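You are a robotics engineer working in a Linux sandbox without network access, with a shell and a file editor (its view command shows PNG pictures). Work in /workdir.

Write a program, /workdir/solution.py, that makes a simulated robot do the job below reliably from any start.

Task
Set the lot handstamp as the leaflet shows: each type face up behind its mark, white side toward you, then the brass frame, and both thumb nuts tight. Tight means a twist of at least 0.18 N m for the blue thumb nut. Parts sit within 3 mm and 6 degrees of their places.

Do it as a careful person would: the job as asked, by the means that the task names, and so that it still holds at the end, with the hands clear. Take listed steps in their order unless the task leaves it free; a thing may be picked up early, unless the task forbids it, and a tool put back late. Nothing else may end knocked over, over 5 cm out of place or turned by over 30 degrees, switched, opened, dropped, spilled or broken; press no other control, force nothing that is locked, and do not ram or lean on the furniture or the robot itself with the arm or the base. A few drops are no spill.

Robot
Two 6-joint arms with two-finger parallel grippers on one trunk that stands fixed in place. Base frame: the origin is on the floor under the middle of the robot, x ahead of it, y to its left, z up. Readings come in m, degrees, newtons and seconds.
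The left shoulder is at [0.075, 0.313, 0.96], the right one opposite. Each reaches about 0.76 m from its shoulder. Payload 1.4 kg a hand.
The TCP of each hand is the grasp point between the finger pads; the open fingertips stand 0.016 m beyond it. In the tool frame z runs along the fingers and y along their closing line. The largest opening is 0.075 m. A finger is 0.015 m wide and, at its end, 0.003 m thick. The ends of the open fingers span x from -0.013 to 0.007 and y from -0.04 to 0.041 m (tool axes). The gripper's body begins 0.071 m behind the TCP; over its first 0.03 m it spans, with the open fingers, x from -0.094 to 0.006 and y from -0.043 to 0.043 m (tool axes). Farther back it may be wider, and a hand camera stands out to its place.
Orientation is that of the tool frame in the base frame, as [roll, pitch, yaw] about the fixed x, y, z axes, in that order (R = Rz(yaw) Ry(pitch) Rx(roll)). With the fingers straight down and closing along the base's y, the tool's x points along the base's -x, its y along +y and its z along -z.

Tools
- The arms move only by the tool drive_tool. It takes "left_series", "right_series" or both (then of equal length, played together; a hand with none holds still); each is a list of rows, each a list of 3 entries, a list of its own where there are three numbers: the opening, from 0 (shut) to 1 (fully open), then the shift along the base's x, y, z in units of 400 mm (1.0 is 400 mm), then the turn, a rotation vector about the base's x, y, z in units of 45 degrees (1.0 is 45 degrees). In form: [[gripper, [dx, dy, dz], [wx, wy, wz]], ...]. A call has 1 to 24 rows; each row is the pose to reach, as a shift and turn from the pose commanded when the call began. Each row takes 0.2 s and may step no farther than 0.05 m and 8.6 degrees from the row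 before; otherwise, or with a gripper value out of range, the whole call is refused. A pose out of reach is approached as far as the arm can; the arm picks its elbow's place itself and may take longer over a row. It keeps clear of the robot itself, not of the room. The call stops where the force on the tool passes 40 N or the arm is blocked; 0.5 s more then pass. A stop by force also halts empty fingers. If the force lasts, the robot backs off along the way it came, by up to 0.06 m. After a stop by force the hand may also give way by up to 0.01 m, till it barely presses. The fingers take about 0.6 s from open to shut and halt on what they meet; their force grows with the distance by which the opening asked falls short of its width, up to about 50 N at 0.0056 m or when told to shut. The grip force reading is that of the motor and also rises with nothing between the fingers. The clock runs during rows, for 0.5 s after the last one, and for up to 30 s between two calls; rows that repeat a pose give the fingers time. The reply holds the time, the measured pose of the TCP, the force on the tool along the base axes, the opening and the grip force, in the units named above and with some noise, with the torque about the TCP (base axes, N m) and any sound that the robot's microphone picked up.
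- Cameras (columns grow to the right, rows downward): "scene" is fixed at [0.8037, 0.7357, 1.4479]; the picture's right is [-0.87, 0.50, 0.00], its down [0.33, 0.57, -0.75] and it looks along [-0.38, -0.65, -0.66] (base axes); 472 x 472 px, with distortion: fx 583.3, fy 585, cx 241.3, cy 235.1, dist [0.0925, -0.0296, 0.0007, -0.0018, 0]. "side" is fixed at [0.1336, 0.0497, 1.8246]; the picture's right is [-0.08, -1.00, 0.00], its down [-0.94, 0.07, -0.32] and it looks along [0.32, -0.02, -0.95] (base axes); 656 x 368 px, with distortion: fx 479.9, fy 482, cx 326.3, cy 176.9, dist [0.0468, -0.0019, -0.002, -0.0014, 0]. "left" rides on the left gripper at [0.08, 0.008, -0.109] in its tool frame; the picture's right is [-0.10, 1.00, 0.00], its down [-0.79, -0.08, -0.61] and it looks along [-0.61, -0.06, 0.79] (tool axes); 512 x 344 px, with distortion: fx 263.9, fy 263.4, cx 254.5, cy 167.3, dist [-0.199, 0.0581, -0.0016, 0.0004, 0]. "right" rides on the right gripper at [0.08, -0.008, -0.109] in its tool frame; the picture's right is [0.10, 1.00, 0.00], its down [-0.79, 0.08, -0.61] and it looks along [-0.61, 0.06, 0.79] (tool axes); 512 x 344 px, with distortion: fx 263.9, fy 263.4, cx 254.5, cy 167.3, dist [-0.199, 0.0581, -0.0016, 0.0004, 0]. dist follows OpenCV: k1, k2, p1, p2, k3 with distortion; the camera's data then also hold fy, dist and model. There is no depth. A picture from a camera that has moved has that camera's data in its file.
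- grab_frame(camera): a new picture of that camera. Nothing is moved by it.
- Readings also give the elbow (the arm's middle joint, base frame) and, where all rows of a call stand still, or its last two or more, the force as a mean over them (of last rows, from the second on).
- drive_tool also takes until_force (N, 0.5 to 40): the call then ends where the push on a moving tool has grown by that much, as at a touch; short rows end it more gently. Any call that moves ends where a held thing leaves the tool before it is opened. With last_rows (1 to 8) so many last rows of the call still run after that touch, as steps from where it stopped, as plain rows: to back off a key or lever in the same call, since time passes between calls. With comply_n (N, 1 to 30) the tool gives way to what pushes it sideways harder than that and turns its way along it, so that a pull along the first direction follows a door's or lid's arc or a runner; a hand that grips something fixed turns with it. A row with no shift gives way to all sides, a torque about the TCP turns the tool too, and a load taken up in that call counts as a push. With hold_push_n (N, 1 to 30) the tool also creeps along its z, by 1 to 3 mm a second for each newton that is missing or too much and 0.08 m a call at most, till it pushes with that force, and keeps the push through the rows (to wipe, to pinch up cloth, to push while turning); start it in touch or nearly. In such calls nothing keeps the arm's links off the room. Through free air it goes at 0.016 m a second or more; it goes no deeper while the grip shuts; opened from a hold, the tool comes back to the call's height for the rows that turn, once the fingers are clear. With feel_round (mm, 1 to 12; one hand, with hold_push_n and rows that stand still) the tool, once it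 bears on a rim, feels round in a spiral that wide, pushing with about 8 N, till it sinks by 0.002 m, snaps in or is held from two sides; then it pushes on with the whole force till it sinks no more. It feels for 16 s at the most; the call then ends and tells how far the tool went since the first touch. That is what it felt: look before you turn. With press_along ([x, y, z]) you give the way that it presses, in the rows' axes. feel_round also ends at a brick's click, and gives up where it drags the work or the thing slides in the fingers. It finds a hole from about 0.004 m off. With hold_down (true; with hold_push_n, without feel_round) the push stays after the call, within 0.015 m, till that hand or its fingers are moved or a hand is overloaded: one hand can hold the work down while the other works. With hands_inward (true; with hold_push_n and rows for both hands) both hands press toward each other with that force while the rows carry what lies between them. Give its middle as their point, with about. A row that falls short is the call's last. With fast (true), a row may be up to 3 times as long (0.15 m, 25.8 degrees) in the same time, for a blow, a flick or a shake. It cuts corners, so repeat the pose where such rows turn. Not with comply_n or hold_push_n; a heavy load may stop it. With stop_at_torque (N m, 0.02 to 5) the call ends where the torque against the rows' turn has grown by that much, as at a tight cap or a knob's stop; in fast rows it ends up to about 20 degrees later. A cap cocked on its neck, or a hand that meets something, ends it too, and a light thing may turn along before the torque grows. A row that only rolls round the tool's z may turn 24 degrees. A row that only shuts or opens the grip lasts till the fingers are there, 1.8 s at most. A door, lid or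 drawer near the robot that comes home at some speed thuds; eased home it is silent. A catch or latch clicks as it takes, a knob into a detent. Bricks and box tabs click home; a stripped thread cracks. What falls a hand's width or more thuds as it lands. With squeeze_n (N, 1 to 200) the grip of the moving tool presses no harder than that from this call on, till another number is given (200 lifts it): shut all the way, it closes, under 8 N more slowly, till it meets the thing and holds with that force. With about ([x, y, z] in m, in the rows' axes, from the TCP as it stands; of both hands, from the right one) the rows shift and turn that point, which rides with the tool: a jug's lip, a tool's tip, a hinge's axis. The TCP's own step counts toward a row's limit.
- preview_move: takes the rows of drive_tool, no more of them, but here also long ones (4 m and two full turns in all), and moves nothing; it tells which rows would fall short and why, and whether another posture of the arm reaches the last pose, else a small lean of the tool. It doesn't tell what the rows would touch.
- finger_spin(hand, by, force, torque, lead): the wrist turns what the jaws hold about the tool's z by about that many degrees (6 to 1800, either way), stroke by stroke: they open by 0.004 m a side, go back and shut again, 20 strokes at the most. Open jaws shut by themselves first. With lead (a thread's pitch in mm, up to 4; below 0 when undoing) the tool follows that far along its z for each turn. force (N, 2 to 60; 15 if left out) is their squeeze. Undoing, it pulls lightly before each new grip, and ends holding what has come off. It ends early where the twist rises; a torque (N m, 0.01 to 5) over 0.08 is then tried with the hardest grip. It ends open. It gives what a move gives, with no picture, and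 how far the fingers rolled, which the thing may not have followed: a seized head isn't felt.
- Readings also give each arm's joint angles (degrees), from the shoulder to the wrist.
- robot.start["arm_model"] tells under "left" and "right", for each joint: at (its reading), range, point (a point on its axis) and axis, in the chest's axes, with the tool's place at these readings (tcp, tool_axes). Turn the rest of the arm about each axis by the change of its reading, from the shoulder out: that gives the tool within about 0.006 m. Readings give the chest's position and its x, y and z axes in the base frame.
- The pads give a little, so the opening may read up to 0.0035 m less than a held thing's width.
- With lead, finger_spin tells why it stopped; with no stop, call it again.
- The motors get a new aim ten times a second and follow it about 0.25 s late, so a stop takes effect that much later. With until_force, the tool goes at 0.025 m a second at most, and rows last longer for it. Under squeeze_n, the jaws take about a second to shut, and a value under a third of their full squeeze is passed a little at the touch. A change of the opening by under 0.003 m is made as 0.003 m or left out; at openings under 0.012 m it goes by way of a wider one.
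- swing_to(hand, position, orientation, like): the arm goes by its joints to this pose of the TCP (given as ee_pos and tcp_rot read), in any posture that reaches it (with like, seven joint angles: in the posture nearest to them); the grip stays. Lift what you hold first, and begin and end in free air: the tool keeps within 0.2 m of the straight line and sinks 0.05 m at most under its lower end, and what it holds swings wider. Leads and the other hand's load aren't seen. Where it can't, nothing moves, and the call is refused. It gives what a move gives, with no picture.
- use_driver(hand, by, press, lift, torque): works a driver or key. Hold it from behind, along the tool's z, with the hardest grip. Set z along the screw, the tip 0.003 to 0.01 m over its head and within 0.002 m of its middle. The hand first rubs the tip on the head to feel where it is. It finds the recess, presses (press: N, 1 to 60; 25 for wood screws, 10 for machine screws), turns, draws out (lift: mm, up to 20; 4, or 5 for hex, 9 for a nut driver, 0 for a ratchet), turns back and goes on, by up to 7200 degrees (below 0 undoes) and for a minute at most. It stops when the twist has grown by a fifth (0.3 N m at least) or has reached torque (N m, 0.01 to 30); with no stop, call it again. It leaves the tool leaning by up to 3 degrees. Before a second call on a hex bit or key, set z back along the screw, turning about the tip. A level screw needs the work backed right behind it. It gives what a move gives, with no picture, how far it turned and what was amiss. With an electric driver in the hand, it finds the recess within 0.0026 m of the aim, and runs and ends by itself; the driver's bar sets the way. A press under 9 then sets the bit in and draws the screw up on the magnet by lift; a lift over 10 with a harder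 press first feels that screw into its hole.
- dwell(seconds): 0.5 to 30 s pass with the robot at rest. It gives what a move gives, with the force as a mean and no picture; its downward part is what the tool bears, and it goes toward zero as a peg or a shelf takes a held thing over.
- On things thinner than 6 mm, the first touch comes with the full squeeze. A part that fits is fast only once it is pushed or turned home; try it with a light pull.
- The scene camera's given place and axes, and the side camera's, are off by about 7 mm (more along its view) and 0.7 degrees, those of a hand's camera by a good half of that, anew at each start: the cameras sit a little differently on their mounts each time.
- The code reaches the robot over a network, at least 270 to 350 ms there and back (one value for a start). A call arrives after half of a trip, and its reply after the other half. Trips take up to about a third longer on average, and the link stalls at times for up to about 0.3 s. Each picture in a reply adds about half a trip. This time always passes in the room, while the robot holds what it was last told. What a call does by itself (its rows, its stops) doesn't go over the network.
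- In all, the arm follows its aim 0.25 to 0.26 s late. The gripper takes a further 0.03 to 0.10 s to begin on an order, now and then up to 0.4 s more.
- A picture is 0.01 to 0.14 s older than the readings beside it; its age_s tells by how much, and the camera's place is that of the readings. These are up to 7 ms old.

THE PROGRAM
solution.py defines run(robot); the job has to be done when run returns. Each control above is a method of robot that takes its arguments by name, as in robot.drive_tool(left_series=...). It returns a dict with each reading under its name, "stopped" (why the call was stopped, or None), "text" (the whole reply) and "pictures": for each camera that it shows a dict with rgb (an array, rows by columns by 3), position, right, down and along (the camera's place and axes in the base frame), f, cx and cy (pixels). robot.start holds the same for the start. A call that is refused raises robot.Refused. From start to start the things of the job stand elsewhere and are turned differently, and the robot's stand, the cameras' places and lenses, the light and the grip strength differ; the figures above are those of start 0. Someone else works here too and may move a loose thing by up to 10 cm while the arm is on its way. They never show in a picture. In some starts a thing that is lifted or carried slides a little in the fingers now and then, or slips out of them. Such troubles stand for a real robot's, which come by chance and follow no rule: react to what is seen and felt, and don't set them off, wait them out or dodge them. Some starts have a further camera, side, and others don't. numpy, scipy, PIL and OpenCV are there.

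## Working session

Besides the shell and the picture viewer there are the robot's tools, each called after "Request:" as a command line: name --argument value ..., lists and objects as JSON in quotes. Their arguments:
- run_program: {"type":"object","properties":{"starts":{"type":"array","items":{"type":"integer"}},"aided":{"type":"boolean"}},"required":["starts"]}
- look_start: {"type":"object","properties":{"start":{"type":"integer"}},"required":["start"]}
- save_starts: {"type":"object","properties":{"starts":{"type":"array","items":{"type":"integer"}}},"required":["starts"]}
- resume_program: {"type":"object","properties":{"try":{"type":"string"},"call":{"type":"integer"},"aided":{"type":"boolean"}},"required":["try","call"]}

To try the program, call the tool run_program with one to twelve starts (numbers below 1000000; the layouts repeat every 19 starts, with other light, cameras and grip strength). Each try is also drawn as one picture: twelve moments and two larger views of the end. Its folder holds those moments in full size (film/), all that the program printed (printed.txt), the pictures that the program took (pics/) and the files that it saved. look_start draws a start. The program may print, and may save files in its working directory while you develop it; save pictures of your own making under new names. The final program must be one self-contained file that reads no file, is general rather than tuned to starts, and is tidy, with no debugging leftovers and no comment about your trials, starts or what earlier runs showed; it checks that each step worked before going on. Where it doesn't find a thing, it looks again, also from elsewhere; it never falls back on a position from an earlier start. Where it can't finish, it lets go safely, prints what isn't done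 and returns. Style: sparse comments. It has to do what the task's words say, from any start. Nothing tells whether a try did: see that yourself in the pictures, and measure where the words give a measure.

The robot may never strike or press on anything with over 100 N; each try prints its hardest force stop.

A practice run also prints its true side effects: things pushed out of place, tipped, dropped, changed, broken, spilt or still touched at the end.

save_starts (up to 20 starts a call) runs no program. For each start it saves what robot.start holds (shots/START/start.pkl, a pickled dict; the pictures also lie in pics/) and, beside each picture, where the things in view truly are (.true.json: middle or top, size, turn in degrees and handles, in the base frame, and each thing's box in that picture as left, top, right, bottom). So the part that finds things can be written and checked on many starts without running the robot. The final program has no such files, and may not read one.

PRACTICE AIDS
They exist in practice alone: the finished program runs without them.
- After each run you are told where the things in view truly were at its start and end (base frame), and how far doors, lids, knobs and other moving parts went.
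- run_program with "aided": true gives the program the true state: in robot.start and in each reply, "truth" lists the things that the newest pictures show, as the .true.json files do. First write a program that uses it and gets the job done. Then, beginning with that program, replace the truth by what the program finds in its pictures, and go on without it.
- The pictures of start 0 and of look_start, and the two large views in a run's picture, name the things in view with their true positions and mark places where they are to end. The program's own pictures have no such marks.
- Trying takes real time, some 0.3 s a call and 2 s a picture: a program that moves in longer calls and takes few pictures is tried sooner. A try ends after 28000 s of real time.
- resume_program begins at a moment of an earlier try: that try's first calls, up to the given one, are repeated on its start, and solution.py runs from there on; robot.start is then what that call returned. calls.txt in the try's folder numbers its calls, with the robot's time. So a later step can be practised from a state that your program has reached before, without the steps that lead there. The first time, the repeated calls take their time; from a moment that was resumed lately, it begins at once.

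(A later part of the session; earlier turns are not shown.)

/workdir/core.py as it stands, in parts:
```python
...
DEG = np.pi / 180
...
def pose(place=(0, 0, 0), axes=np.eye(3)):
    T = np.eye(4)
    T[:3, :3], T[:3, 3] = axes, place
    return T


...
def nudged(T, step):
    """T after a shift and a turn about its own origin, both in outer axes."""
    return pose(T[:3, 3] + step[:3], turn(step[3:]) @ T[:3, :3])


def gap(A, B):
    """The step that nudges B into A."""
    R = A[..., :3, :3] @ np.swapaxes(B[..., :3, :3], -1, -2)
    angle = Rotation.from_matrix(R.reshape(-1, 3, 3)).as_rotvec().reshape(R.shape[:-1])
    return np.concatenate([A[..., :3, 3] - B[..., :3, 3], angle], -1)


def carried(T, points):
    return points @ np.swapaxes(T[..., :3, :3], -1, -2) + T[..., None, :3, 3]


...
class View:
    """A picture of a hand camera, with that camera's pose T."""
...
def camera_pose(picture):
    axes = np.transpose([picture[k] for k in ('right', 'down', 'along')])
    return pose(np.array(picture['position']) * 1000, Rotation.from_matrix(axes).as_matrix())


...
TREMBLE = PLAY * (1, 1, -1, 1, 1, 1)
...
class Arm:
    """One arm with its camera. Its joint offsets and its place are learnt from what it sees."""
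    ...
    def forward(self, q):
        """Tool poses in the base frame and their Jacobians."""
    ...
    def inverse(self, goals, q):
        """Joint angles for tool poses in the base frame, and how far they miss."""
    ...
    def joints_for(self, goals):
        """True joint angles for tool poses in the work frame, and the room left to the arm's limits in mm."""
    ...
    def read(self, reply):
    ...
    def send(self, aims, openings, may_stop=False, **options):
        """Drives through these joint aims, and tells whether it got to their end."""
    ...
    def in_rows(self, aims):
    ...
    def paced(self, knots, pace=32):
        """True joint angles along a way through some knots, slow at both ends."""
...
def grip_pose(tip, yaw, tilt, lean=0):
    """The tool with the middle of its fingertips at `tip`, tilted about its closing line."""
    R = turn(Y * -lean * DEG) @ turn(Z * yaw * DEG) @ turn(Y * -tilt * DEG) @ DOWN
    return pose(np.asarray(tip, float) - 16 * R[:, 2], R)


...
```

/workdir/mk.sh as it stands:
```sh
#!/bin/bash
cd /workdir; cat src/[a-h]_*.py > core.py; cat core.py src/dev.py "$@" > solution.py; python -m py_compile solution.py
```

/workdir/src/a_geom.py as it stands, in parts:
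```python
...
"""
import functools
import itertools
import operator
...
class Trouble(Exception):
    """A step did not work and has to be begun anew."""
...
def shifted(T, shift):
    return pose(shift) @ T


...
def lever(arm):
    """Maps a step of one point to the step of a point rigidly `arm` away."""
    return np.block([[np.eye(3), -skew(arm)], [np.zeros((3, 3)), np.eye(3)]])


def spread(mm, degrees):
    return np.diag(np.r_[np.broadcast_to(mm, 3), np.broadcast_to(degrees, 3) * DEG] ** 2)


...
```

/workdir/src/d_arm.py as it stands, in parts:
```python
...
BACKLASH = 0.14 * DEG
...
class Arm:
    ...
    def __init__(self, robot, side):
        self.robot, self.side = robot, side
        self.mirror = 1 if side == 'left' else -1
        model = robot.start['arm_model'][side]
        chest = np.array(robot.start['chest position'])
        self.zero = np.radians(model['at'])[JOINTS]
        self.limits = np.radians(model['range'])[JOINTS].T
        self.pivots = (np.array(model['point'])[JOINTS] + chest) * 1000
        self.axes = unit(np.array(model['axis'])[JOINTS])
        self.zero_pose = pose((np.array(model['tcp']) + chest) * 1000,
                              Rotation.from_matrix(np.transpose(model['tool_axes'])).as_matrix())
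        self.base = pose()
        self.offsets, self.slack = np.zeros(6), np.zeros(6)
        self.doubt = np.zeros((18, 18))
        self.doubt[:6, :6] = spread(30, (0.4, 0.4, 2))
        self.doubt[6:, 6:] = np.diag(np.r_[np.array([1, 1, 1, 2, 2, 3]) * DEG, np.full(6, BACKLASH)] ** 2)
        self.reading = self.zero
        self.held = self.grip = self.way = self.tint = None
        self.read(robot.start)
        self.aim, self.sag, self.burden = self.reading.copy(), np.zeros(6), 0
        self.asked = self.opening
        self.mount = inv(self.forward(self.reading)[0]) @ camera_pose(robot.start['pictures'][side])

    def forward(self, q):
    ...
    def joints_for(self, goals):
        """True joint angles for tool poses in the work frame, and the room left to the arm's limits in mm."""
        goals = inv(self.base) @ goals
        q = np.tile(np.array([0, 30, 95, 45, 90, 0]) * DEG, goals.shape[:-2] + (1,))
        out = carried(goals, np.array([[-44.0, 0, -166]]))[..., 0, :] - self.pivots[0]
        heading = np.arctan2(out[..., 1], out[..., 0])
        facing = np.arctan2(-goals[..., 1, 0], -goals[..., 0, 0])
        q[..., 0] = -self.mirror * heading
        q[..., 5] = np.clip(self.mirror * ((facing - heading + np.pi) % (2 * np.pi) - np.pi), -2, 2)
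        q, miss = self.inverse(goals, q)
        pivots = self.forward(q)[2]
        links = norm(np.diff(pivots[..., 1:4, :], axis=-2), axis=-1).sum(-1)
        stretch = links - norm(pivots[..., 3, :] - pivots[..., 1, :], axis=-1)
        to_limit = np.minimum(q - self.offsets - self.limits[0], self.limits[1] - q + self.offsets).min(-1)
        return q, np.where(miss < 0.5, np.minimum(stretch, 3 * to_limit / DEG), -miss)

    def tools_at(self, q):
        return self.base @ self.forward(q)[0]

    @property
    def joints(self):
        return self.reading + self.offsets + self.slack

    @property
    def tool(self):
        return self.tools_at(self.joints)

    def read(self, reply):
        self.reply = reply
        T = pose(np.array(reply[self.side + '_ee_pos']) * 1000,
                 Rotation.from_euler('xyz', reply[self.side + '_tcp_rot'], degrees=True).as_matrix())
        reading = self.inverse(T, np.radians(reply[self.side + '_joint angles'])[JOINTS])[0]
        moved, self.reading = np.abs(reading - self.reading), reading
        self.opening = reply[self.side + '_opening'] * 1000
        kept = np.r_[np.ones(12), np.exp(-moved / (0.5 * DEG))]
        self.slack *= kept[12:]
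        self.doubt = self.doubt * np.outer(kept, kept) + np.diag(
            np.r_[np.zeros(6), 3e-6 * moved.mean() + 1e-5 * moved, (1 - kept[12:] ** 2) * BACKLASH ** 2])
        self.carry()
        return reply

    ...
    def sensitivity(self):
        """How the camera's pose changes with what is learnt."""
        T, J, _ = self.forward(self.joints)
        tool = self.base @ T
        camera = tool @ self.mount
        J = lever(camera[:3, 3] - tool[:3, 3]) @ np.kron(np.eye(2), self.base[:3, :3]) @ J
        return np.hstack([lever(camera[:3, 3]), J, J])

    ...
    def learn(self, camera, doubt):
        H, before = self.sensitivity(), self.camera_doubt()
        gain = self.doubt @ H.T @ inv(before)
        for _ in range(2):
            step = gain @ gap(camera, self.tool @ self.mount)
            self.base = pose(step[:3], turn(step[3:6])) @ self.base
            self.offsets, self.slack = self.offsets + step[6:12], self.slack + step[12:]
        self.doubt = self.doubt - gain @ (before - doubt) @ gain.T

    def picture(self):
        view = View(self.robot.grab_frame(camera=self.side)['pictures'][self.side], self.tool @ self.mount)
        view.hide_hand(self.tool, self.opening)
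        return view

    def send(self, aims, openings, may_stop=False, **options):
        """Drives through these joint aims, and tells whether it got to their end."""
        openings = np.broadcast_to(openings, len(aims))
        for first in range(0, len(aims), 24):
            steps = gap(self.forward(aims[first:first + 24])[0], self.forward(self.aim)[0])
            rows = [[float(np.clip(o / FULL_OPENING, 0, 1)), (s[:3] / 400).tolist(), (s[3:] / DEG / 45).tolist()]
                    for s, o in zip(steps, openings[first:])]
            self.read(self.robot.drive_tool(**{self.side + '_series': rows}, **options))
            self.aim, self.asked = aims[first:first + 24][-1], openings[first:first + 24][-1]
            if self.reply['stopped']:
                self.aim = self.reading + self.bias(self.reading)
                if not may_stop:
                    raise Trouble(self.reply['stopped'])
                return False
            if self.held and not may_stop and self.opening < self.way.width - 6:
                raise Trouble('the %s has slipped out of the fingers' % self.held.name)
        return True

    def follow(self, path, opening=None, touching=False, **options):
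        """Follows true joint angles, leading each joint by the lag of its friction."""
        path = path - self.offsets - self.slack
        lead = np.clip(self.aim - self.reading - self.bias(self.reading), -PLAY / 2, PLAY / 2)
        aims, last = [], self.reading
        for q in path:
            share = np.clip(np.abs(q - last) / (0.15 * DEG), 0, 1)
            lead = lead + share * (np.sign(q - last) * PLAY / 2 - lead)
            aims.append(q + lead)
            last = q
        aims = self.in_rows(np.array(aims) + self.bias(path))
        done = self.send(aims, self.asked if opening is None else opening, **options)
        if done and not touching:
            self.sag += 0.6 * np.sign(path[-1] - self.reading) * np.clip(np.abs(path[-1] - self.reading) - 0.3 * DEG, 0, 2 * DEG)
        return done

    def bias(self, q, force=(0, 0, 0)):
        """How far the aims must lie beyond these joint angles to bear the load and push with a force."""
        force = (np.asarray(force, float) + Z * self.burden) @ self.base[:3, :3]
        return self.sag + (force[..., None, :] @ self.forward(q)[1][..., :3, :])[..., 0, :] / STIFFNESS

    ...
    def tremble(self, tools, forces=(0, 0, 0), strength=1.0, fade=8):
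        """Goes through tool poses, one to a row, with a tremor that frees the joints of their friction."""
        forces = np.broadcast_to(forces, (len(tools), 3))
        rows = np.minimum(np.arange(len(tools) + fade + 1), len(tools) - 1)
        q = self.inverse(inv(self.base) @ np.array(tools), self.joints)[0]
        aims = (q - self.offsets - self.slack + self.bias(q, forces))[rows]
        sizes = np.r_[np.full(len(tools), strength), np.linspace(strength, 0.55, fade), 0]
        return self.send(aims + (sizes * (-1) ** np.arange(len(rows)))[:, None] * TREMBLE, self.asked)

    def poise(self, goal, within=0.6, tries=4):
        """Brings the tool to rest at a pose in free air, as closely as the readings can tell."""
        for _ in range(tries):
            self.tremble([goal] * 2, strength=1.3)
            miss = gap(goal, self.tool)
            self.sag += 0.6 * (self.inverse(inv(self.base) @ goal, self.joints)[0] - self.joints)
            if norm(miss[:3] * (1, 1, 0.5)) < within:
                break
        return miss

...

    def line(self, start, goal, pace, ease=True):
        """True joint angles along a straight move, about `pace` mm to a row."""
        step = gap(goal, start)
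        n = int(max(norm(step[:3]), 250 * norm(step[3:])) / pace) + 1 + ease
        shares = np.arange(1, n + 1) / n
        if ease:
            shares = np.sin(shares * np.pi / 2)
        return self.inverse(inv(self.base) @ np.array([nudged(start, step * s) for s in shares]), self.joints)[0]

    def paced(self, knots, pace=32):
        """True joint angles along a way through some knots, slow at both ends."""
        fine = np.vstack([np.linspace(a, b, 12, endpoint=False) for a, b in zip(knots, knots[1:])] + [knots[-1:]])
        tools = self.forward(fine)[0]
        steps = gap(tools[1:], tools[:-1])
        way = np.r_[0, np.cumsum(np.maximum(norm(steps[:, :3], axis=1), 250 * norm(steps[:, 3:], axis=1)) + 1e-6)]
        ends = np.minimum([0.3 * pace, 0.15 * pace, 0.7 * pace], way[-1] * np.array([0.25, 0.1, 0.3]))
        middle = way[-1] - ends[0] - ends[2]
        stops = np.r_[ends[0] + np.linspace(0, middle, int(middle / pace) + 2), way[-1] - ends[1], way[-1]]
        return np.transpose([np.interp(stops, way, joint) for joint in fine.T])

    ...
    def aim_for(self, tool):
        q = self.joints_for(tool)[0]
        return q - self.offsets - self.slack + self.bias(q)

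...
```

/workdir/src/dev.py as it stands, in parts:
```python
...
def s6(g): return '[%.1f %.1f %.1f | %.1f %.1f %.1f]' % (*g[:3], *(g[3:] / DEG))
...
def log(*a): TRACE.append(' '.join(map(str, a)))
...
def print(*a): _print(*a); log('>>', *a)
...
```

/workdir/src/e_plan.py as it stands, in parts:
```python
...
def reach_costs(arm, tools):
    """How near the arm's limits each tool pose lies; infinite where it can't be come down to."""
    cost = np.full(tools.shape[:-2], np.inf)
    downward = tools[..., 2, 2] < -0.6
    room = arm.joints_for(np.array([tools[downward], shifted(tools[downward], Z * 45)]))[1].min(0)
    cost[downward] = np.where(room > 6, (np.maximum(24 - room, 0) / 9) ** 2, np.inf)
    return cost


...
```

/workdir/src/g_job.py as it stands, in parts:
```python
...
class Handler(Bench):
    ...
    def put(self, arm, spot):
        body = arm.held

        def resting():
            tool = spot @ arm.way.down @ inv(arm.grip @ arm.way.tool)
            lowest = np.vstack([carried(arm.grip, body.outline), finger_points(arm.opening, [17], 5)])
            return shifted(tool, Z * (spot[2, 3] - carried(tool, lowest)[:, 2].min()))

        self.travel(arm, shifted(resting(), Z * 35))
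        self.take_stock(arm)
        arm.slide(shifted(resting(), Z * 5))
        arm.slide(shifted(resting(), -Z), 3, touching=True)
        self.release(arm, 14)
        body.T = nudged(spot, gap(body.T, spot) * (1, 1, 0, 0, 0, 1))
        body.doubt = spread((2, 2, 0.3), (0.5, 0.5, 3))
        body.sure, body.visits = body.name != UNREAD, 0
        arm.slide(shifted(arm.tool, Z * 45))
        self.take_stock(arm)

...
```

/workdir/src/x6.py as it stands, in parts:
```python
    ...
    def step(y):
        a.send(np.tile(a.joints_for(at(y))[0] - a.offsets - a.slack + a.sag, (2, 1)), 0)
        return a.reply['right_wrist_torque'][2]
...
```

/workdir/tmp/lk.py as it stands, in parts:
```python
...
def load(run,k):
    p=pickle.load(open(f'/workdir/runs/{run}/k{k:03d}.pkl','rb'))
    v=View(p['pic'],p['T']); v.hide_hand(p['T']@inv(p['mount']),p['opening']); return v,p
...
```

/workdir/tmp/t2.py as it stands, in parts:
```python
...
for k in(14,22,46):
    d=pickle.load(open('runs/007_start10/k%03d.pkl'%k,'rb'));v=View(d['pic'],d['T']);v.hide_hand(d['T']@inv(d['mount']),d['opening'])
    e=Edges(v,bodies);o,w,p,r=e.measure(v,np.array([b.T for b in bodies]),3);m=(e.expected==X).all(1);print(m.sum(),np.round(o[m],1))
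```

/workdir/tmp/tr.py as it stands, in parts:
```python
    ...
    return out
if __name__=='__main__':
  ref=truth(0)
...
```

```bash
cd /workdir; ls runs/033_start111/pics | head -5; cat runs/033_start111/pics/$(ls runs/033_start111/pics | grep json | sed -n 20p) | tr -d '\n ' | cut -c1-600; echo; cat > tmp/q3.py <<'E'
import pickle,sys,numpy as np,glob,json
sys.path.insert(0,'/workdir')
from core import *
np.set_printoptions(precision=2,suppress=True,linewidth=220)
run=sys.argv[1]; n=int(run.split('start')[1])
L=pickle.load(open(run+'/log.pkl','rb'))
class R: start=pickle.load(open('shots/%d/start.pkl'%n,'rb'))
arms={s:Arm(R,s) for s in ('left','right')}
js=sorted(f for f in glob.glob(run+'/pics/*.json') if 'true' not in f)
js=[f for f in js if not f.split('/')[-1].startswith('000')]
k=0;cnt={'left':0,'right':0};kk=0
for i,(c,kw,o) in enumerate(L):
    if c=='drive_tool':
        for a in arms.values(): a.read(o)
    else:
        s=kw['camera']; a=arms[s]; p=json.load(open(js[k])); k+=1; cnt[s]+=1; kk+=cnt[s]>2
        g=gap(camera_pose(p)@inv(a.mount),a.forward(a.reading)[0])
        if norm(g[:3])>0.7: print(i,'k',kk,s,g[:3],g[3:]/DEG,p.get('age_s'),'elb %.0f'%(a.reading[2]/DEG))
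print(k,len(js),L[-1][2].keys() if L[-1][0]=='grab_frame' else [o.keys() for c,_,o in L if c=='grab_frame'][0])
E
python tmp/q3.py runs/033_start111;python tmp/q3.py runs/033_start100
```

```text
000_left.json
000_left.png
000_right.json
000_right.png
000_scene.json
{"position":[0.4873,0.3044,0.931],"right":[0.9908,0.1261,-0.0495],"down":[0.1353,-0.9079,0.3968],"along":[0.0051,-0.3999,-0.9165],"f":263.9,"cx":254.5,"cy":167.3,"fy":263.4,"dist":[-0.199,0.0581,-0.0016,0.0004,0],"model":"radial","age_s":0.054}

8 k 3 left [ 0.59  0.42 -0.26] [ 0.02 -0.07  0.09] 0.031 elb 71
14 k 4 right [0.46 0.31 0.44] [-0.    0.03  0.04] 0.042 elb 66
20 k 7 left [ 0.69 -0.46  0.05] [-0.11 -0.12 -0.05] 0.048 elb 82
21 k 8 left [ 0.69 -0.46  0.05] [-0.11 -0.12 -0.05] 0.048 elb 82
25 k 10 left [-0.74 -0.33 -0.78] [0.06 0.02 0.04] 0.033 elb 68
30 k 11 left [-0.51 -0.97 -0.63] [ 0.04 -0.01 -0.02] 0.055 elb 69
32 k 12 left [-0.   -0.92 -0.27] [ 0.08 -0.06  0.  ] 0.054 elb 66
35 k 13 left [-0.6   0.71 -0.83] [-0.04 -0.07  0.19] 0.047 elb 37
37 k 14 left [-0.97  0.43 -0.13] [ 0.01 -0.02  0.01] 0.053 elb 40
41 k 15 left [-0.94  0.38 -0.58] [ 0.03 -0.04  0.08] 0.053 elb 42
44 k 16 left [-0.56  0.48 -0.4 ] [ 0.02 -0.08  0.05] 0.036 elb 43
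47 k 17 left [-0.84  0.31  0.09] [ 0.02 -0.11 -0.  ] 0.04 elb 42
55 k 19 left [-0.98  0.58 -0.58] [-0.04 -0.05  0.06] 0.025 elb 33
57 k 20 left [-7.9   2.23 -4.57] [0.35 0.93 0.01] 0.05 elb 86
62 k 21 left [-0.65  0.3  -0.43] [-0.02 -0.04  0.01] 0.049 elb 83
64 k 22 left [-0.74  0.59 -0.07] [-0.05 -0.11  0.07] 0.031 elb 80
67 k 23 left [-1.    0.32 -0.31] [-0.06 -0.1   0.04] 0.036 elb 81
71 k 24 left [-0.66  0.42 -0.38] [ 0.   -0.05  0.05] 0.049 elb 82
73 k 25 left [-0.66  0.56 -0.32] [ 0.04 -0.06  0.03] 0.048 elb 80
75 k 26 left [ 4.07 -1.19  5.49] [-0.43 -1.36  0.08] 0.024 elb 32
78 k 27 left [-1.05 -0.08 -0.6 ] [ 0.   -0.04  0.04] 0.052 elb 37
86 k 29 left [-2.99  1.2  -2.86] [0.14 0.36 0.  ] 0.045 elb 34
90 k 30 left [-0.86  0.16 -0.89] [ 0.05 -0.01  0.08] 0.047 elb 37
94 k 31 left [-0.82  0.29 -0.49] [-0.05 -0.05  0.09] 0.024 elb 35
98 k 32 left [ 2.31 -1.01 -0.25] [-0.25 -0.77  0.01] 0.049 elb 21
102 k 33 left [-0.9   0.29 -0.52] [ 0.   -0.13  0.05] 0.032 elb 81
104 k 34 left [-0.57  0.7  -0.41] [-0.04 -0.05  0.05] 0.054 elb 82
109 k 35 left [-0.88  0.5  -0.58] [-0.01 -0.09  0.1 ] 0.024 elb 82
111 k 36 left [-0.75 -0.   -0.72] [-0.08 -0.13  0.01] 0.026 elb 81
114 k 37 left [-0.35  0.72 -0.48] [-0.04 -0.09  0.07] 0.041 elb 83
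119 k 38 left [-0.88  0.35 -0.62] [-0.06 -0.04  0.08] 0.044 elb 83
121 k 39 left [-0.59  0.08 -0.45] [ 0.   -0.11  0.  ] 0.039 elb 81
123 k 40 left [-3.62  1.21 -8.71] [0.44 1.12 0.07] 0.025 elb 26
129 k 42 left [-8.51  3.43 -9.33] [0.75 1.87 0.06] 0.039 elb 46
132 k 43 left [-0.91  0.75 -0.02] [-0.03 -0.09  0.04] 0.024 elb 31
135 k 44 left [-8.88  3.46 -9.84] [0.82 2.07 0.06] 0.037 elb 48
138 k 45 left [ 2.38 -1.1   3.06] [-0.27 -0.78 -0.07] 0.028 elb 35
141 k 46 left [-9.01  3.4  -9.95] [0.84 2.02 0.03] 0.031 elb 46
144 k 47 left [-5.05  3.19 -5.46] [0.39 0.97 0.21] 0.036 elb 31
148 k 48 left [-1.13  0.11 -0.48] [ 0.   -0.05  0.  ] 0.032 elb 32
151 k 49 left [-3.68  0.85 -0.86] [0.19 0.53 0.01] 0.05 elb 14
154 k 50 left [-0.67  0.29 -0.45] [-0.03 -0.07 -0.01] 0.054 elb 19
156 k 51 left [-2.83  0.77 -2.13] [-0.    0.35  0.04] 0.032 elb 92
161 k 52 left [-0.66  0.21 -0.59] [ 0.05 -0.06  0.03] 0.024 elb 94
162 k 53 left [-0.65  0.21 -0.59] [ 0.05 -0.06  0.02] 0.047 elb 94
164 k 54 left [-1.04  0.39 -0.34] [-0.    0.03 -0.06] 0.052 elb 102
170 k 57 left [-0.76  0.35 -0.35] [ 0.04 -0.05  0.04] 0.052 elb 108
178 k 60 left [-0.67  0.13 -0.45] [-0.05 -0.13  0.02] 0.05 elb 98
182 k 61 left [-0.59  0.62 -0.02] [ 0.01 -0.05  0.09] 0.041 elb 99
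187 k 62 left [-0.95  0.05 -0.27] [-0.04 -0.06  0.03] 0.054 elb 99
189 k 63 left [-0.61  0.44 -0.37] [-0.05 -0.08  0.1 ] 0.029 elb 99
191 k 64 left [-4.09  1.19 -7.56] [0.49 1.15 0.03] 0.055 elb 28
194 k 65 left [-3.39  1.22 -3.42] [0.21 0.59 0.05] 0.052 elb 35
198 k 66 left [-0.63  0.42 -0.54] [-0.06 -0.08  0.01] 0.052 elb 31
201 k 67 left [-8.6   3.21 -9.39] [0.78 2.01 0.02] 0.046 elb 44
204 k 68 left [-2.25  0.75 -1.31] [0.15 0.25 0.01] 0.04 elb 35
207 k 69 left [ -8.95   3.33 -10.69] [0.86 2.38 0.09] 0.053 elb 46
210 k 70 left [-0.56  0.93 -0.37] [ 0.02 -0.04  0.07] 0.024 elb 34
214 k 71 left [-0.76 -0.2   0.06] [-0.04 -0.13  0.01] 0.045 elb 30
218 k 72 left [-0.8   0.3  -0.78] [-0.04 -0.12 -0.  ] 0.04 elb 27
220 k 73 left [-5.74  1.86 -4.01] [0.31 0.72 0.02] 0.055 elb 87
225 k 74 left [-0.62  0.36 -0.42] [-0.02 -0.1   0.11] 0.054 elb 83
226 k 75 left [-0.58  0.35 -0.32] [-0.02 -0.12  0.11] 0.05 elb 83
232 k 77 left [-0.91  0.47 -0.59] [ 0.   -0.04  0.08] 0.046 elb 77
237 k 78 left [-0.77  0.25 -0.44] [-0.01 -0.11  0.08] 0.049 elb 78
239 k 79 left [-0.49  0.25 -0.51] [-0.06 -0.12  0.05] 0.054 elb 78
241 k 80 left [-2.66  1.19 -8.52] [0.34 0.88 0.02] 0.05 elb 27
244 k 81 left [-1.    0.84 -1.34] [ 0.04  0.13 -0.  ] 0.034 elb 33
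248 k 82 left [1.08 0.01 1.8 ] [-0.4  -0.43  0.22] 0.028 elb 14
252 k 83 left [-11.69   7.19  -7.91] [1.8  2.51 0.13] 0.045 elb 33
255 k 84 left [-8.97  3.07 -8.85] [ 1.05  1.73 -0.03] 0.043 elb 43
258 k 85 left [-1.05  0.36 -0.55] [-0.02 -0.09  0.06] 0.031 elb 34
261 k 86 left [-0.81  0.07 -0.38] [ 0.02 -0.11  0.01] 0.033 elb 44
264 k 87 left [-0.72  0.65 -0.17] [ 0.01 -0.12  0.01] 0.045 elb 34
268 k 88 left [-0.83  0.44  0.3 ] [-0.08 -0.13  0.06] 0.04 elb 34
270 k 89 left [-2.17  0.84 -1.35] [0.02 0.12 0.04] 0.036 elb 81
275 k 90 left [-0.93 -0.61 -0.23] [-0.   -0.05 -0.01] 0.052 elb 78
94 94 dict_keys(['stopped', 'text', 'taken'])
22 k 9 right [-0.52 -0.66 -0.65] [-0.13 -0.08 -0.01] 0.11 elb 42
23 k 10 right [-0.3  -0.74 -0.5 ] [-0.1  -0.11 -0.01] 0.103 elb 42
26 k 11 right [-0.71 -0.84 -0.18] [-0.13 -0.1   0.02] 0.095 elb 44
27 k 12 right [-0.71 -0.84 -0.4 ] [-0.14 -0.08  0.02] 0.101 elb 44
30 k 13 right [-0.85 -0.62 -0.06] [-0.17 -0.11  0.07] 0.106 elb 46
32 k 14 right [-0.75 -0.81 -0.24] [-0.14 -0.03  0.04] 0.108 elb 43
34 k 15 right [-1.61 -1.47 -3.22] [-0.27  0.28 -0.01] 0.112 elb 93
37 k 16 right [-0.65 -0.92 -0.29] [-0.08 -0.08 -0.01] 0.117 elb 95
40 k 17 right [-0.57 -0.9  -0.45] [-0.18 -0.04  0.1 ] 0.11 elb 99
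43 k 18 right [-0.43 -1.04 -0.35] [-0.08 -0.11  0.04] 0.106 elb 97
51 k 22 left [ 0.36 -1.23  0.2 ] [-0.03 -0.17  0.04] 0.097 elb 120
53 k 23 left [ 0.29 -1.56  0.07] [ 0.   -0.13  0.  ] 0.096 elb 122
57 k 24 left [ 0.3  -1.22  0.24] [ 0.   -0.16  0.03] 0.104 elb 122
59 k 25 left [ 0.4  -1.27  0.3 ] [-0.08 -0.14 -0.  ] 0.125 elb 119
61 k 26 left [-0.38 -0.55 -0.74] [ 0.08 -0.03  0.05] 0.116 elb 26
64 k 27 left [-0.15 -1.43  0.49] [-0.09 -0.24  0.04] 0.096 elb 34
67 k 28 left [ 0.21 -1.56  0.31] [-0.05 -0.09  0.07] 0.119 elb 50
70 k 29 left [ 0.18  0.68 -0.87] [0.22 0.1  0.12] 0.11 elb 29
74 k 30 left [ 4.58 -6.17 10.25] [-1.55 -1.59  0.04] 0.104 elb 22
78 k 31 left [ 0.5  -1.21  0.66] [-0.05 -0.13  0.01] 0.123 elb 32
82 k 32 left [ 0.34 -1.09  0.  ] [ 0.01 -0.11  0.03] 0.095 elb 32
86 k 33 left [ 1.08 -0.86  2.44] [-0.12 -0.22  0.14] 0.111 elb 34
88 k 34 left [-0.16 -0.99 -0.42] [ 0.07 -0.02  0.01] 0.112 elb 45
93 k 35 left [ 0.4  -1.28 -0.01] [-0.05 -0.18  0.  ] 0.102 elb 46
41 41 dict_keys(['stopped', 'text', 'taken'])
```

```bash
cd /workdir; cat > tmp/flex.py <<'E'
import pickle,sys,numpy as np,glob,re,json
sys.path.insert(0,'/workdir')
from core import *
from scipy.optimize import least_squares
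np.set_printoptions(precision=2,suppress=True,linewidth=220)
def data(run):
    n=int(run.split('start')[1])
    L=pickle.load(open(run+'/log.pkl','rb'))
    class R: start=pickle.load(open('shots/%d/start.pkl'%n,'rb'))
    arms={s:Arm(R,s) for s in ('left','right')}
    tr=open(run+'/trace.txt').read()
    js=sorted(f for f in glob.glob(run+'/pics/*.json') if 'true' not in f and not f.split('/')[-1].startswith('000'))
    share={int(m[1]):float(m[2]) for m in re.finditer(r'k(\d\d\d) . t\d+ ([\d.]+)',tr)}
    cnt={'left':0,'right':0}; k=0; out={'left':[],'right':[]}
    for i,(c,kw,o) in enumerate(L):
        if c=='drive_tool':
            for a in arms.values(): a.read(o)
        elif c=='grab_frame':
            s=kw['camera']; cnt[s]+=1; pic=json.load(open(js.pop(0))); a=arms[s]
            if cnt[s]<=2: continue
            k+=1; p=pickle.load(open(run+'/k%03d.pkl'%k,'rb')); assert p['side']==s
            Tp=camera_pose(pic)@inv(a.mount); q2=a.inverse(Tp,a.reading)[0]
            mv=norm(gap(Tp,a.forward(a.reading)[0])[:3])
            if share[k]>0.55 and mv<2: out[s].append((k,a.reading.copy(),p['T']@inv(p['mount']),share[k],q2))
    return arms,out
def feats(arm,q):
    T,J,piv=arm.forward(q)
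    axes=np.swapaxes(J[:,3:],1,2)
    hand=carried(T,np.array([[-30.,0,-90]]))[:,0]
    f=lambda p:(np.cross(p[:,None]-piv,-Z)*axes).sum(-1)/1000
    return f(hand),f(piv[:,2])
if __name__=='__main__':
  for run in sys.argv[1:]:
    arms,out=data(run)
    for s,d in out.items():
        if len(d)<8: continue
        arm=arms[s]; T=np.array([x[2] for x in d])
        for src,mode in ((1,0),(1,1),(4,0),(4,1)):
            q=np.array([x[src] for x in d]); h,e=feats(arm,q)
            base0=pose(T[0][:3,3]-arm.forward(q[0])[0][:3,3])
            def res(x,raw=False):
                dq=np.tile(x[6:12],(len(q),1))
                if mode: dq[:,1:5]+=x[12:16]*h[:,1:5]
                g=gap(T,nudged(base0,x[:6]*(1,1,1,DEG,DEG,DEG))@arm.forward(q+dq*DEG)[0])
                g[:,3:]/=DEG
                if raw: return g
                return np.r_[(g*(1,1,1,3,3,3)).ravel(),x[:3]/50,x[3:6]/(.4,.4,2),x[6:12]/3,x[12:]/10]
            r=least_squares(res,np.zeros(16),loss='soft_l1'); g=res(r.x,True)
            print(run[5:],s,len(d),src,mode,'off',r.x[6:12],'flex',r.x[12:],'rms',np.sqrt((g**2).mean(0)),'cost %.1f'%r.cost)
        for x,gg in zip(d,g):
            if abs(gg[:3]).max()>2: print('   ',x[0],x[3],gg,x[1]/DEG)
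E
python tmp/flex.py runs/033_start100 runs/033_start111
```

```text
033_start100 left 18 1 0 off [-0.53  1.32 -1.54  7.29 -1.02  1.81] flex [0. 0. 0. 0.] rms [2.44 1.54 0.84 0.31 0.31 0.14] cost 52.4
033_start100 left 18 1 1 off [-0.47  0.03 -1.34  7.3  -0.73  1.91] flex [ 1.93  0.44  5.47 -0.2 ] rms [2.39 1.57 0.84 0.29 0.28 0.14] cost 50.4
033_start100 left 18 4 0 off [-0.44  1.21 -1.38  7.2  -1.08  1.93] flex [0. 0. 0. 0.] rms [2.44 1.56 0.93 0.3  0.3  0.15] cost 53.4
033_start100 left 18 4 1 off [-0.44  0.2  -1.03  7.47 -0.88  1.93] flex [ 1.56 -1.21  1.11 -0.34] rms [2.39 1.57 0.97 0.29 0.27 0.15] cost 52.7
    27 0.8 [-3.    1.57 -0.8   0.36  0.62 -0.15] [ 47.51  70.74  34.36  67.13  80.04 -44.1 ]
    28 0.84 [-2.76 -0.96  0.77 -0.08 -0.06 -0.16] [ 48.41  63.38  49.62  55.58  81.05 -43.41]
    29 0.75 [-6.25  3.13  0.15  0.52  0.68 -0.2 ] [ 47.6   73.07  29.39  68.26  78.98 -43.98]
    31 0.75 [-0.89  2.67  0.12 -0.05 -0.05  0.1 ] [ 47.36  72.34  32.29  65.67  79.13 -44.34]
    32 0.8 [ 0.28  2.87  0.83 -0.14 -0.15  0.17] [ 47.55  72.46  32.14  65.91  79.21 -44.29]
    34 0.69 [ 5.04 -1.32  2.76 -0.95 -0.59 -0.13] [ 55.61  67.66  45.11  60.4   83.4  -36.01]
    35 0.64 [ 3.35  0.94 -0.29 -0.3  -0.03 -0.23] [ 55.69  66.46  45.98  64.38  83.49 -36.03]
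    36 0.82 [ 2.   -0.04 -1.14 -0.07  0.12 -0.07] [55.89 42.59 78.88 45.05 99.14 52.86]
033_start100 right 15 1 0 off [-0.02  0.94 -0.69 -2.23  0.5   0.21] flex [0. 0. 0. 0.] rms [0.53 0.85 0.47 0.2  0.12 0.16] cost 15.5
033_start100 right 15 1 1 off [-0.01  0.1  -0.37 -2.19  0.67  0.13] flex [ 1.25 -0.75  2.26  2.09] rms [0.55 0.87 0.46 0.19 0.14 0.12] cost 14.5
033_start100 right 15 4 0 off [-0.07  0.8  -0.81 -2.13  0.45  0.14] flex [0. 0. 0. 0.] rms [0.57 0.89 0.36 0.2  0.13 0.17] cost 15.4
033_start100 right 15 4 1 off [-0.02 -0.35 -0.42 -1.85  0.68  0.15] flex [ 1.73 -1.13 -0.34 -0.89] rms [0.58 0.87 0.36 0.18 0.15 0.15] cost 14.1
033_start111 left 60 1 0 off [-0.22  1.35 -0.52 -2.92 -2.95  3.5 ] flex [0. 0. 0. 0.] rms [1.02 1.1  0.56 0.12 0.37 0.17] cost 91.9
033_start111 left 60 1 1 off [-0.09 -2.45  0.83 -1.94 -2.79  3.68] flex [ 4.57 -3.19  0.1  -1.01] rms [1.05 1.06 0.49 0.16 0.24 0.18] cost 78.1
033_start111 left 60 4 0 off [-0.27  1.13 -0.4  -2.79 -3.07  3.41] flex [0. 0. 0. 0.] rms [1.03 1.11 0.56 0.13 0.37 0.17] cost 93.3
033_start111 left 60 4 1 off [-0.18 -2.63  0.81 -1.86 -2.87  3.53] flex [ 4.5  -2.35  1.41 -2.15] rms [1.06 1.05 0.43 0.16 0.24 0.17] cost 76.8
    1 0.77 [ 0.58  2.56 -1.    0.07 -0.51 -0.13] [-1.35 36.2  71.19 62.71 89.35 -1.42]
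    71 0.81 [-4.71  0.91  0.16 -0.26  0.82  0.04] [ 21.66  75.96  29.95  84.25  84.42 107.96]
    72 0.59 [-2.14  2.55  0.87 -0.31  0.62  0.38] [ 22.37  72.78  27.04  77.92  84.75 109.19]
    81 0.59 [-2.42  0.67 -0.53  0.05  0.22  0.22] [ 20.88  73.06  33.12  76.12  82.13 107.55]
```

```bash
cd /workdir; cat > src/x10.py <<'E'

def main(robot):
    np.set_printoptions(precision=2, suppress=True, linewidth=170)
    for side in ('left', 'right'):
        arm = Arm(robot, side); m = arm.mirror
        def show(tag):
            print(side, tag, 't%.1f' % arm.reply['clock'], s6(gap(arm.forward(arm.aim)[0], arm.forward(arm.reading)[0])), (arm.aim - arm.reading) / DEG)
        def shake():
            sizes = np.r_[1.3, 1.3, np.linspace(1.3, 0.55, 8), 0]
            arm.send(arm.aim + (sizes * (-1) ** np.arange(len(sizes)))[:, None] * TREMBLE, 75)
        def swing(q):
            T = arm.forward(q)[0]
            r = robot.swing_to(hand=side, position=(T[:3, 3] / 1000).tolist(), orientation=Rotation.from_matrix(T[:3, :3]).as_euler('xyz', degrees=True).tolist(), like=np.insert(q / DEG, 2, 0).tolist())
            arm.read(r); arm.aim = q; return r
        shake(); show('start shaken')
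        r = swing(arm.aim); show('null swing'); log(r['text'])
        shake(); show('shaken')
        for tip, yaw, tilt in (((300, 330 * m, 880), 0, 0), ((500, 200 * m, 860), 0, 0), ((420, 20 * m, 860), 90 * m, 20), ((330, 300 * m, 880), -60 * m, 0)):
            q = arm.joints_for(grip_pose(tip, yaw, tilt))[0]
            arm.send(arm.in_rows(arm.paced(np.array([arm.aim, q]))), 75); show('moved %s' % (q / DEG))
            arm.read(robot.dwell(seconds=0.5)); show('dwelt')
            shake(); show('shaken')
            swing(arm.aim); show('null swing')
            shake(); show('shaken')
E
./mk.sh src/x10.py
```

```text
(no output)
```

Request:
run_program --starts '[111]'

```text
start 111: the program ran to its end; ended at 108 s after 46 calls; force stops 0; side effects: none; picture: runs/034_start111/film.png
truly, at the start (base frame, m): figure nine type middle [0.483, 0.405, 0.74], turned -90.0 degrees; figure two type middle [0.483, 0.317, 0.74], turned -90.0 degrees; letter l type middle [0.483, 0.257, 0.741], turned 107.0 degrees; figure three type middle [0.545, 0.361, 0.74], turned -90.0 degrees; figure seven type middle [0.545, 0.317, 0.74], turned -90.0 degrees; figure four type middle [0.545, 0.273, 0.74], turned -90.0 degrees; letter t type middle [0.483, -0.161, 0.74], turned -90.0 degrees; letter o type middle [0.483, -0.205, 0.74], turned -90.0 degrees; brass clamp frame middle [0.643, -0.113, 0.738], turned -90.0 degrees; blue thumb nut middle [0.553, -0.095, 0.728], turned -90.0 degrees; blue thumb nut middle [0.545, -0.173, 0.728], turned 131.0 degrees; packing carton front flap middle [0.57, 0.565, 0.87], turned to 6.0 degrees (shut -90.0, open 60.0); letter e type middle [0.483, 0.361, 0.74], turned -90.0 degrees; packing carton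 left flap middle [0.63, 0.65, 0.866], turned to 7.0 degrees (shut -90.0, open 60.0); packing carton right flap middle [0.63, 0.481, 0.866], turned to 5.0 degrees (shut -90.0, open 60.0); figure five type middle [0.545, 0.405, 0.74], turned -90.0 degrees
truly, at the end (base frame, m): figure nine type middle [0.483, 0.405, 0.74], turned -90.0 degrees; figure two type middle [0.483, 0.317, 0.74], turned -90.0 degrees; letter l type middle [0.483, 0.257, 0.741], turned 107.0 degrees; figure three type middle [0.545, 0.361, 0.74], turned -90.0 degrees; figure seven type middle [0.545, 0.317, 0.74], turned -90.0 degrees; figure four type middle [0.545, 0.273, 0.74], turned -90.0 degrees; letter t type middle [0.483, -0.161, 0.74], turned -90.0 degrees; letter o type middle [0.483, -0.205, 0.74], turned -90.0 degrees; brass clamp frame middle [0.643, -0.113, 0.738], turned -90.0 degrees; blue thumb nut middle [0.553, -0.095, 0.728], turned -90.0 degrees; blue thumb nut middle [0.545, -0.173, 0.728], turned 131.0 degrees; letter e type middle [0.483, 0.361, 0.74], turned -90.0 degrees; figure one type middle [0.483, -0.117, 0.74], turned -90.0 degrees; figure five type middle [0.545, 0.405, 0.74], turned -90.0 degrees; letter f type middle [0.483, -0.073, 0.74], turned -90.0 degrees; handstamp block middle [0.528, 0.1, 0.744], turned -90.0 degrees
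truly, parts that move: packing carton front flap turns from -90 (shut) to 60 (open) degrees: 6 at the start, 6 to 6 on the way, 6 at the end; packing carton left flap turns from -90 (shut) to 60 (open) degrees: 7 at the start, 7 to 7 on the way, 7 at the end; packing carton right flap turns from -90 (shut) to 60 (open) degrees: 5 at the start, 5 to 5 on the way, 5 at the end
 -0.35 -0.09]
left shaken t51.0 [-0.4 -0.4 0.3 | -0.1 -0.3 0.4] [ 0.03 -0.3   0.24 -0.22 -0.04  0.43]
left null swing t52.1 [-0.3 -0.4 0.3 | -0.1 -0.3 0.2] [ 0.05 -0.3   0.24 -0.22 -0.04  0.24]
left shaken t55.1 [0.4 -0.3 0.3 | 0.1 0.0 0.1] [ 0.08  0.14 -0.22  0.14  0.08  0.18]
right start shaken t58.1 [1.0 -0.1 1.7 | -0.2 -0.3 -0.2] [ 0.05 -0.14 -0.24  0.02  0.05  0.25]
right null swing t59.1 [0.8 -0.1 1.7 | -0.2 -0.3 -0.2] [ 0.04 -0.18 -0.18 -0.    0.05  0.24]
right shaken t62.1 [0.8 -0.7 0.6 | -0.2 -0.2 -0.1] [-0.01 -0.02 -0.14 -0.11  0.09  0.09]
right moved [ -6.04   6.18 117.54  56.27  90.    -6.04] t64.6 [-0.9 2.2 0.7 | -0.1 -0.4 0.0] [ 0.45 -0.67  0.52 -0.25  0.05  0.45]
right dwelt t65.9 [-0.7 2.2 0.7 | -0.1 -0.5 0.0] [ 0.45 -0.73  0.55 -0.34  0.04  0.45]
right shaken t69.0 [0.6 0.1 0.8 | 0.1 -0.0 0.2] [ 0.01  0.07 -0.27  0.21 -0.1  -0.19]
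right null swing t70.0 [0.7 -0.0 0.7 | 0.0 -0.0 0.2] [ 0.05  0.09 -0.27  0.18 -0.   -0.15]
right shaken t73.0 [0.8 0.3 0.6 | -0.0 -0.2 0.0] [ 0.06 -0.07 -0.1  -0.03 -0.02  0.06]
right moved [11.67 57.37 43.22 79.41 90.   11.67] t75.8 [-1.5 1.7 -3.4 | -0.4 0.7 -0.1] [ 0.3   0.8  -0.61  0.57  0.26  0.41]
right dwelt t77.1 [-1.6 1.6 -3.5 | -0.4 0.7 -0.1] [ 0.3   0.75 -0.49  0.51  0.26  0.4 ]
right shaken t80.2 [1.3 0.4 -1.1 | 0.0 -0.1 -0.1] [ 0.01  0.38 -0.48  0.    0.02  0.11]
right null swing t81.2 [0.5 0.2 -1.5 | -0.1 0.1 -0.1] [ 0.03  0.4  -0.39  0.11  0.08  0.13]
right shaken t84.2 [2.2 0.1 4.7 | 0.2 -0.6 -0.2] [-0.08 -0.11 -0.97  0.45 -0.08  0.12]
right moved [ 39.85  53.94  49.1   88.   105.46 118.  ] t87.7 [-8.0 -6.3 7.6 | -1.7 0.9 -0.5] [ 0.28 -0.9   0.12  2.75  0.59  0.92]
right dwelt t89.0 [-8.0 -6.3 7.3 | -1.7 1.0 -0.5] [ 0.27 -0.77 -0.06  2.88  0.55  0.93]
right shaken t90.0 [-6.2 -5.0 8.6 | -1.3 0.7 -0.6] [ 0.21 -0.69 -0.53  2.81  0.44  0.93]
right null swing t91.0 [-6.6 -5.4 8.3 | -1.4 0.8 -0.2] [ 0.18 -0.7  -0.43  2.77  0.44  0.44]
right shaken t94.1 [-6.2 -4.9 2.4 | -1.5 1.4 -0.1] [ 0.11  0.32 -0.96  2.75  0.2   0.3 ]
right moved [  7.41   8.03 115.44  56.53  90.   -52.59] t99.2 [-0.5 1.3 0.3 | 0.4 -0.6 0.0] [ 0.1  -0.65  0.57 -0.52 -0.3   0.09]
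right dwelt t100.5 [-0.3 1.3 0.4 | 0.4 -0.6 0.0] [ 0.09 -0.62  0.51 -0.49 -0.3   0.09]
right shaken t103.5 [-0.4 0.6 0.9 | 0.0 -0.1 -0.4] [ 0.08 -0.21  0.01  0.06 -0.02  0.48]
right null swing t104.6 [-0.3 -0.2 0.8 | 0.0 -0.1 -0.2] [-0.06 -0.23  0.06  0.04 -0.02  0.14]
right shaken t107.6 [0.8 -0.0 0.5 | -0.1 -0.2 -0.0] [ 0.05 -0.01 -0.11 -0.04  0.12  0.05]
```

```bash
cd /workdir; grep -n -A14 "left null swing" runs/034_start111/trace.txt | head -8 | cut -c1-200; python - <<'E'
import re
p='src/d_arm.py'; s=open(p).read()
def rep(a,b,n=1):
    global s
    assert s.count(a)>=1,a
    s=s.replace(a,b)
rep("""        self.offsets, self.slack = np.zeros(6), np.zeros(6)
        self.doubt = np.zeros((18, 18))
        self.doubt[:6, :6] = spread(30, (0.4, 0.4, 2))
        self.doubt[6:, 6:] = np.diag(np.r_[np.array([1, 1, 1, 2, 2, 3]) * DEG, np.full(6, BACKLASH)] ** 2)
""","""        self.offsets, self.flex, self.slack = self.errors = np.zeros((3, 6))
        self.doubt = np.diag(np.r_[30, 30, 30, DEG * np.r_[0.4, 0.4, 2, 1, 1.2, 1.2, 4, 3, 3, 0, 3, 3, 3, 0, 0],
                                   np.full(6, BACKLASH)] ** 2)
""")
rep("""        self.mount = inv(self.forward(self.reading)[0]) @ camera_pose(robot.start['pictures'][side])
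""","""        self.mount = self.told_mount = inv(self.forward(self.reading)[0]) @ camera_pose(robot.start['pictures'][side])
""")
rep("""        to_limit = np.minimum(q - self.offsets - self.limits[0], self.limits[1] - q + self.offsets).min(-1)
""","""        readings = q - self.error(q)
        to_limit = np.minimum(readings - self.limits[0], self.limits[1] - readings).min(-1)
""")
rep("""    @property
    def joints(self):
        return self.reading + self.offsets + self.slack
""","""    def weight_arms(self, q):
        \"\"\"The lever of the hand's weight about each joint, in m.\"\"\"
        return -self.forward(q)[1][..., 2, :] / 1000

    def error(self, q):
        \"\"\"How far the true joint angles lie beyond their readings.\"\"\"
        return self.offsets + self.slack + self.flex * self.weight_arms(q)

    @property
    def joints(self):
        return self.reading + self.error(self.reading + self.offsets)
""")
rep("""        kept = np.r_[np.ones(12), np.exp(-moved / (0.5 * DEG))]
        self.slack *= kept[12:]
        self.doubt = self.doubt * np.outer(kept, kept) + np.diag(
            np.r_[np.zeros(6), 3e-6 * moved.mean() + 1e-5 * moved, (1 - kept[12:] ** 2) * BACKLASH ** 2])
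""","""        kept = np.r_[np.ones(18), np.exp(-moved / (0.5 * DEG))]
        self.slack *= kept[18:]
        self.doubt = self.doubt * np.outer(kept, kept) + np.diag(
            np.r_[np.zeros(6), 1e-5 * (moved.mean() + 2 * moved), np.zeros(6), (1 - kept[18:] ** 2) * BACKLASH ** 2])
""")
rep("""        return np.hstack([lever(camera[:3, 3]), J, J])""","""        return np.hstack([lever(camera[:3, 3]), J, J * self.weight_arms(self.joints), J])""")
rep("""            self.offsets, self.slack = self.offsets + step[6:12], self.slack + step[12:]
""","""            self.errors += step[6:].reshape(3, 6)
""")
rep("""    def picture(self):
        view = View(self.robot.grab_frame(camera=self.side)['pictures'][self.side], self.tool @ self.mount)
""","""    def picture(self):
        \"\"\"A picture taken at rest.\"\"\"
        for _ in range(4):
            picture = self.robot.grab_frame(camera=self.side)['pictures'][self.side]
            if norm(gap(camera_pose(picture) @ inv(self.told_mount), self.forward(self.reading)[0])[:3]) < 2.2:
                break
            self.read(self.robot.dwell(seconds=0.5))
        view = View(picture, self.tool @ self.mount)
""")
rep("""            if self.reply['stopped']:
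                self.aim = self.reading + self.bias(self.reading)
                if not may_stop:
                    raise Trouble(self.reply['stopped'])
                return False
""","""            stopped = self.reply['stopped'] or 'out of reach' in self.reply['text'] and 'a pose was out of reach'
            if stopped:
                self.aim_anew()
                if not may_stop:
                    raise Trouble(stopped)
                return False
""")
rep("""    def follow(self, path, opening=None, touching=False, **options):
        \"\"\"Follows true joint angles, leading each joint by the lag of its friction.\"\"\"
        path = path - self.offsets - self.slack
""","""    def aim_anew(self):
        \"\"\"Sets the commanded pose, which a stop leaves unknown, to where the arm is.\"\"\"
        self.aim = self.reading + self.bias(self.reading)
        T = self.forward(self.aim)[0]
        with contextlib.suppress(self.robot.Refused):
            self.read(self.robot.swing_to(hand=self.side, position=(T[:3, 3] / 1000).tolist(),
                                          orientation=Rotation.from_matrix(T[:3, :3]).as_euler('xyz', True).tolist(),
                                          like=np.insert(self.aim / DEG, 2, 0).tolist()))

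    def follow(self, path, opening=None, **options):
        \"\"\"Follows true joint angles, leading each joint by the lag of its friction.\"\"\"
        path = path - self.error(path)
""")
rep("""        done = self.send(aims, self.asked if opening is None else opening, **options)
        if done and not touching:
            self.sag += 0.6 * np.sign(path[-1] - self.reading) * np.clip(np.abs(path[-1] - self.reading) - 0.3 * DEG, 0, 2 * DEG)
        return done
""","""        return self.send(aims, self.asked if opening is None else opening, **options)
""")
rep("""        aims = (q - self.offsets - self.slack + self.bias(q, forces))[rows]""","""        aims = (q - self.error(q) + self.bias(q, forces))[rows]""")
rep("""            self.sag += 0.6 * (self.inverse(inv(self.base) @ goal, self.joints)[0] - self.joints)
""","""            self.sag += 0.5 * (self.inverse(inv(self.base) @ goal, self.joints)[0] - self.joints)
            self.sag = np.clip(self.sag, -DEG, DEG)
""")
rep("""        step = gap(goal, start)
        n = int(max(norm(step[:3]), 250 * norm(step[3:])) / pace) + 1 + ease
""","""        step = gap(goal, start)
        n = int(self.way_along(self.inverse(inv(self.base) @ np.array([start, goal]), self.joints)[0])[1] / pace) + 1 + ease
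""")
rep("""    def line(self, start""","""    def way_along(self, path):
        \"\"\"The way from the first joint angles to each, in mm; turns and swings of the joints count too.\"\"\"
        tools = self.forward(path)[0]
        steps = gap(tools[1:], tools[:-1])
        sizes = norm(steps[:, :3], axis=1), 250 * norm(steps[:, 3:], axis=1), 380 * np.abs(np.diff(path, axis=0))[:, :4].max(1)
        return np.r_[0, np.cumsum(np.max(sizes, 0) + 1e-6)]

    def line(self, start""")
rep("""        tools = self.forward(fine)[0]
        steps = gap(tools[1:], tools[:-1])
        way = np.r_[0, np.cumsum(np.maximum(norm(steps[:, :3], axis=1), 250 * norm(steps[:, 3:], axis=1)) + 1e-6)]
""","""        way = self.way_along(fine)
""")
rep("""        return q - self.offsets - self.slack + self.bias(q)""","""        return q - self.error(q) + self.bias(q)""")
open(p,'w').write(s)
p='src/a_geom.py'; s=open(p).read(); rep("import functools\n","import contextlib\nimport functools\n"); open(p,'w').write(s)
p='src/g_job.py'; s=open(p).read(); s=s.replace(", touching=True",""); open(p,'w').write(s)
p='src/e_plan.py'; s=open(p).read()
rep("""    room = arm.joints_for(np.array([tools[downward], shifted(tools[downward], Z * 45)]))[1].min(0)
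    cost[downward] = np.where(room > 6, (np.maximum(24 - room, 0) / 9) ** 2, np.inf)
""","""    if downward.any():
        room = arm.joints_for(np.array([tools[downward], shifted(tools[downward], Z * 45)]))[1].min(0)
        cost[downward] = np.where(room > 6, (np.maximum(36 - room, 0) / 11) ** 2, np.inf)
""")
open(p,'w').write(s)
E
grep -n "errors" src/*.py
```

```text
2:>> left null swing t4.0 [0.2 0.8 0.5 | 0.1 -0.1 0.3] [-0.09  0.06 -0.21  0.01  0.    0.21]
3-clock: 4.0
4-left_ee_pos: [0.2858, 0.5646, 0.9466]
5-left_tcp_rot: [179.3, 0.0, 179.9]
6-left_contact_force: [0.6, 0.6, 1.1]
7-left_wrist_torque: [0.0, -0.02, 0.0]
8-left_opening: 0.0751
9-left_finger_force: 0.1
src/d_arm.py:27:        self.offsets, self.flex, self.slack = self.errors = np.zeros((3, 6))
src/d_arm.py:140:            self.errors += step[6:].reshape(3, 6)
```

View /workdir/runs/033_start111/k016.jpg

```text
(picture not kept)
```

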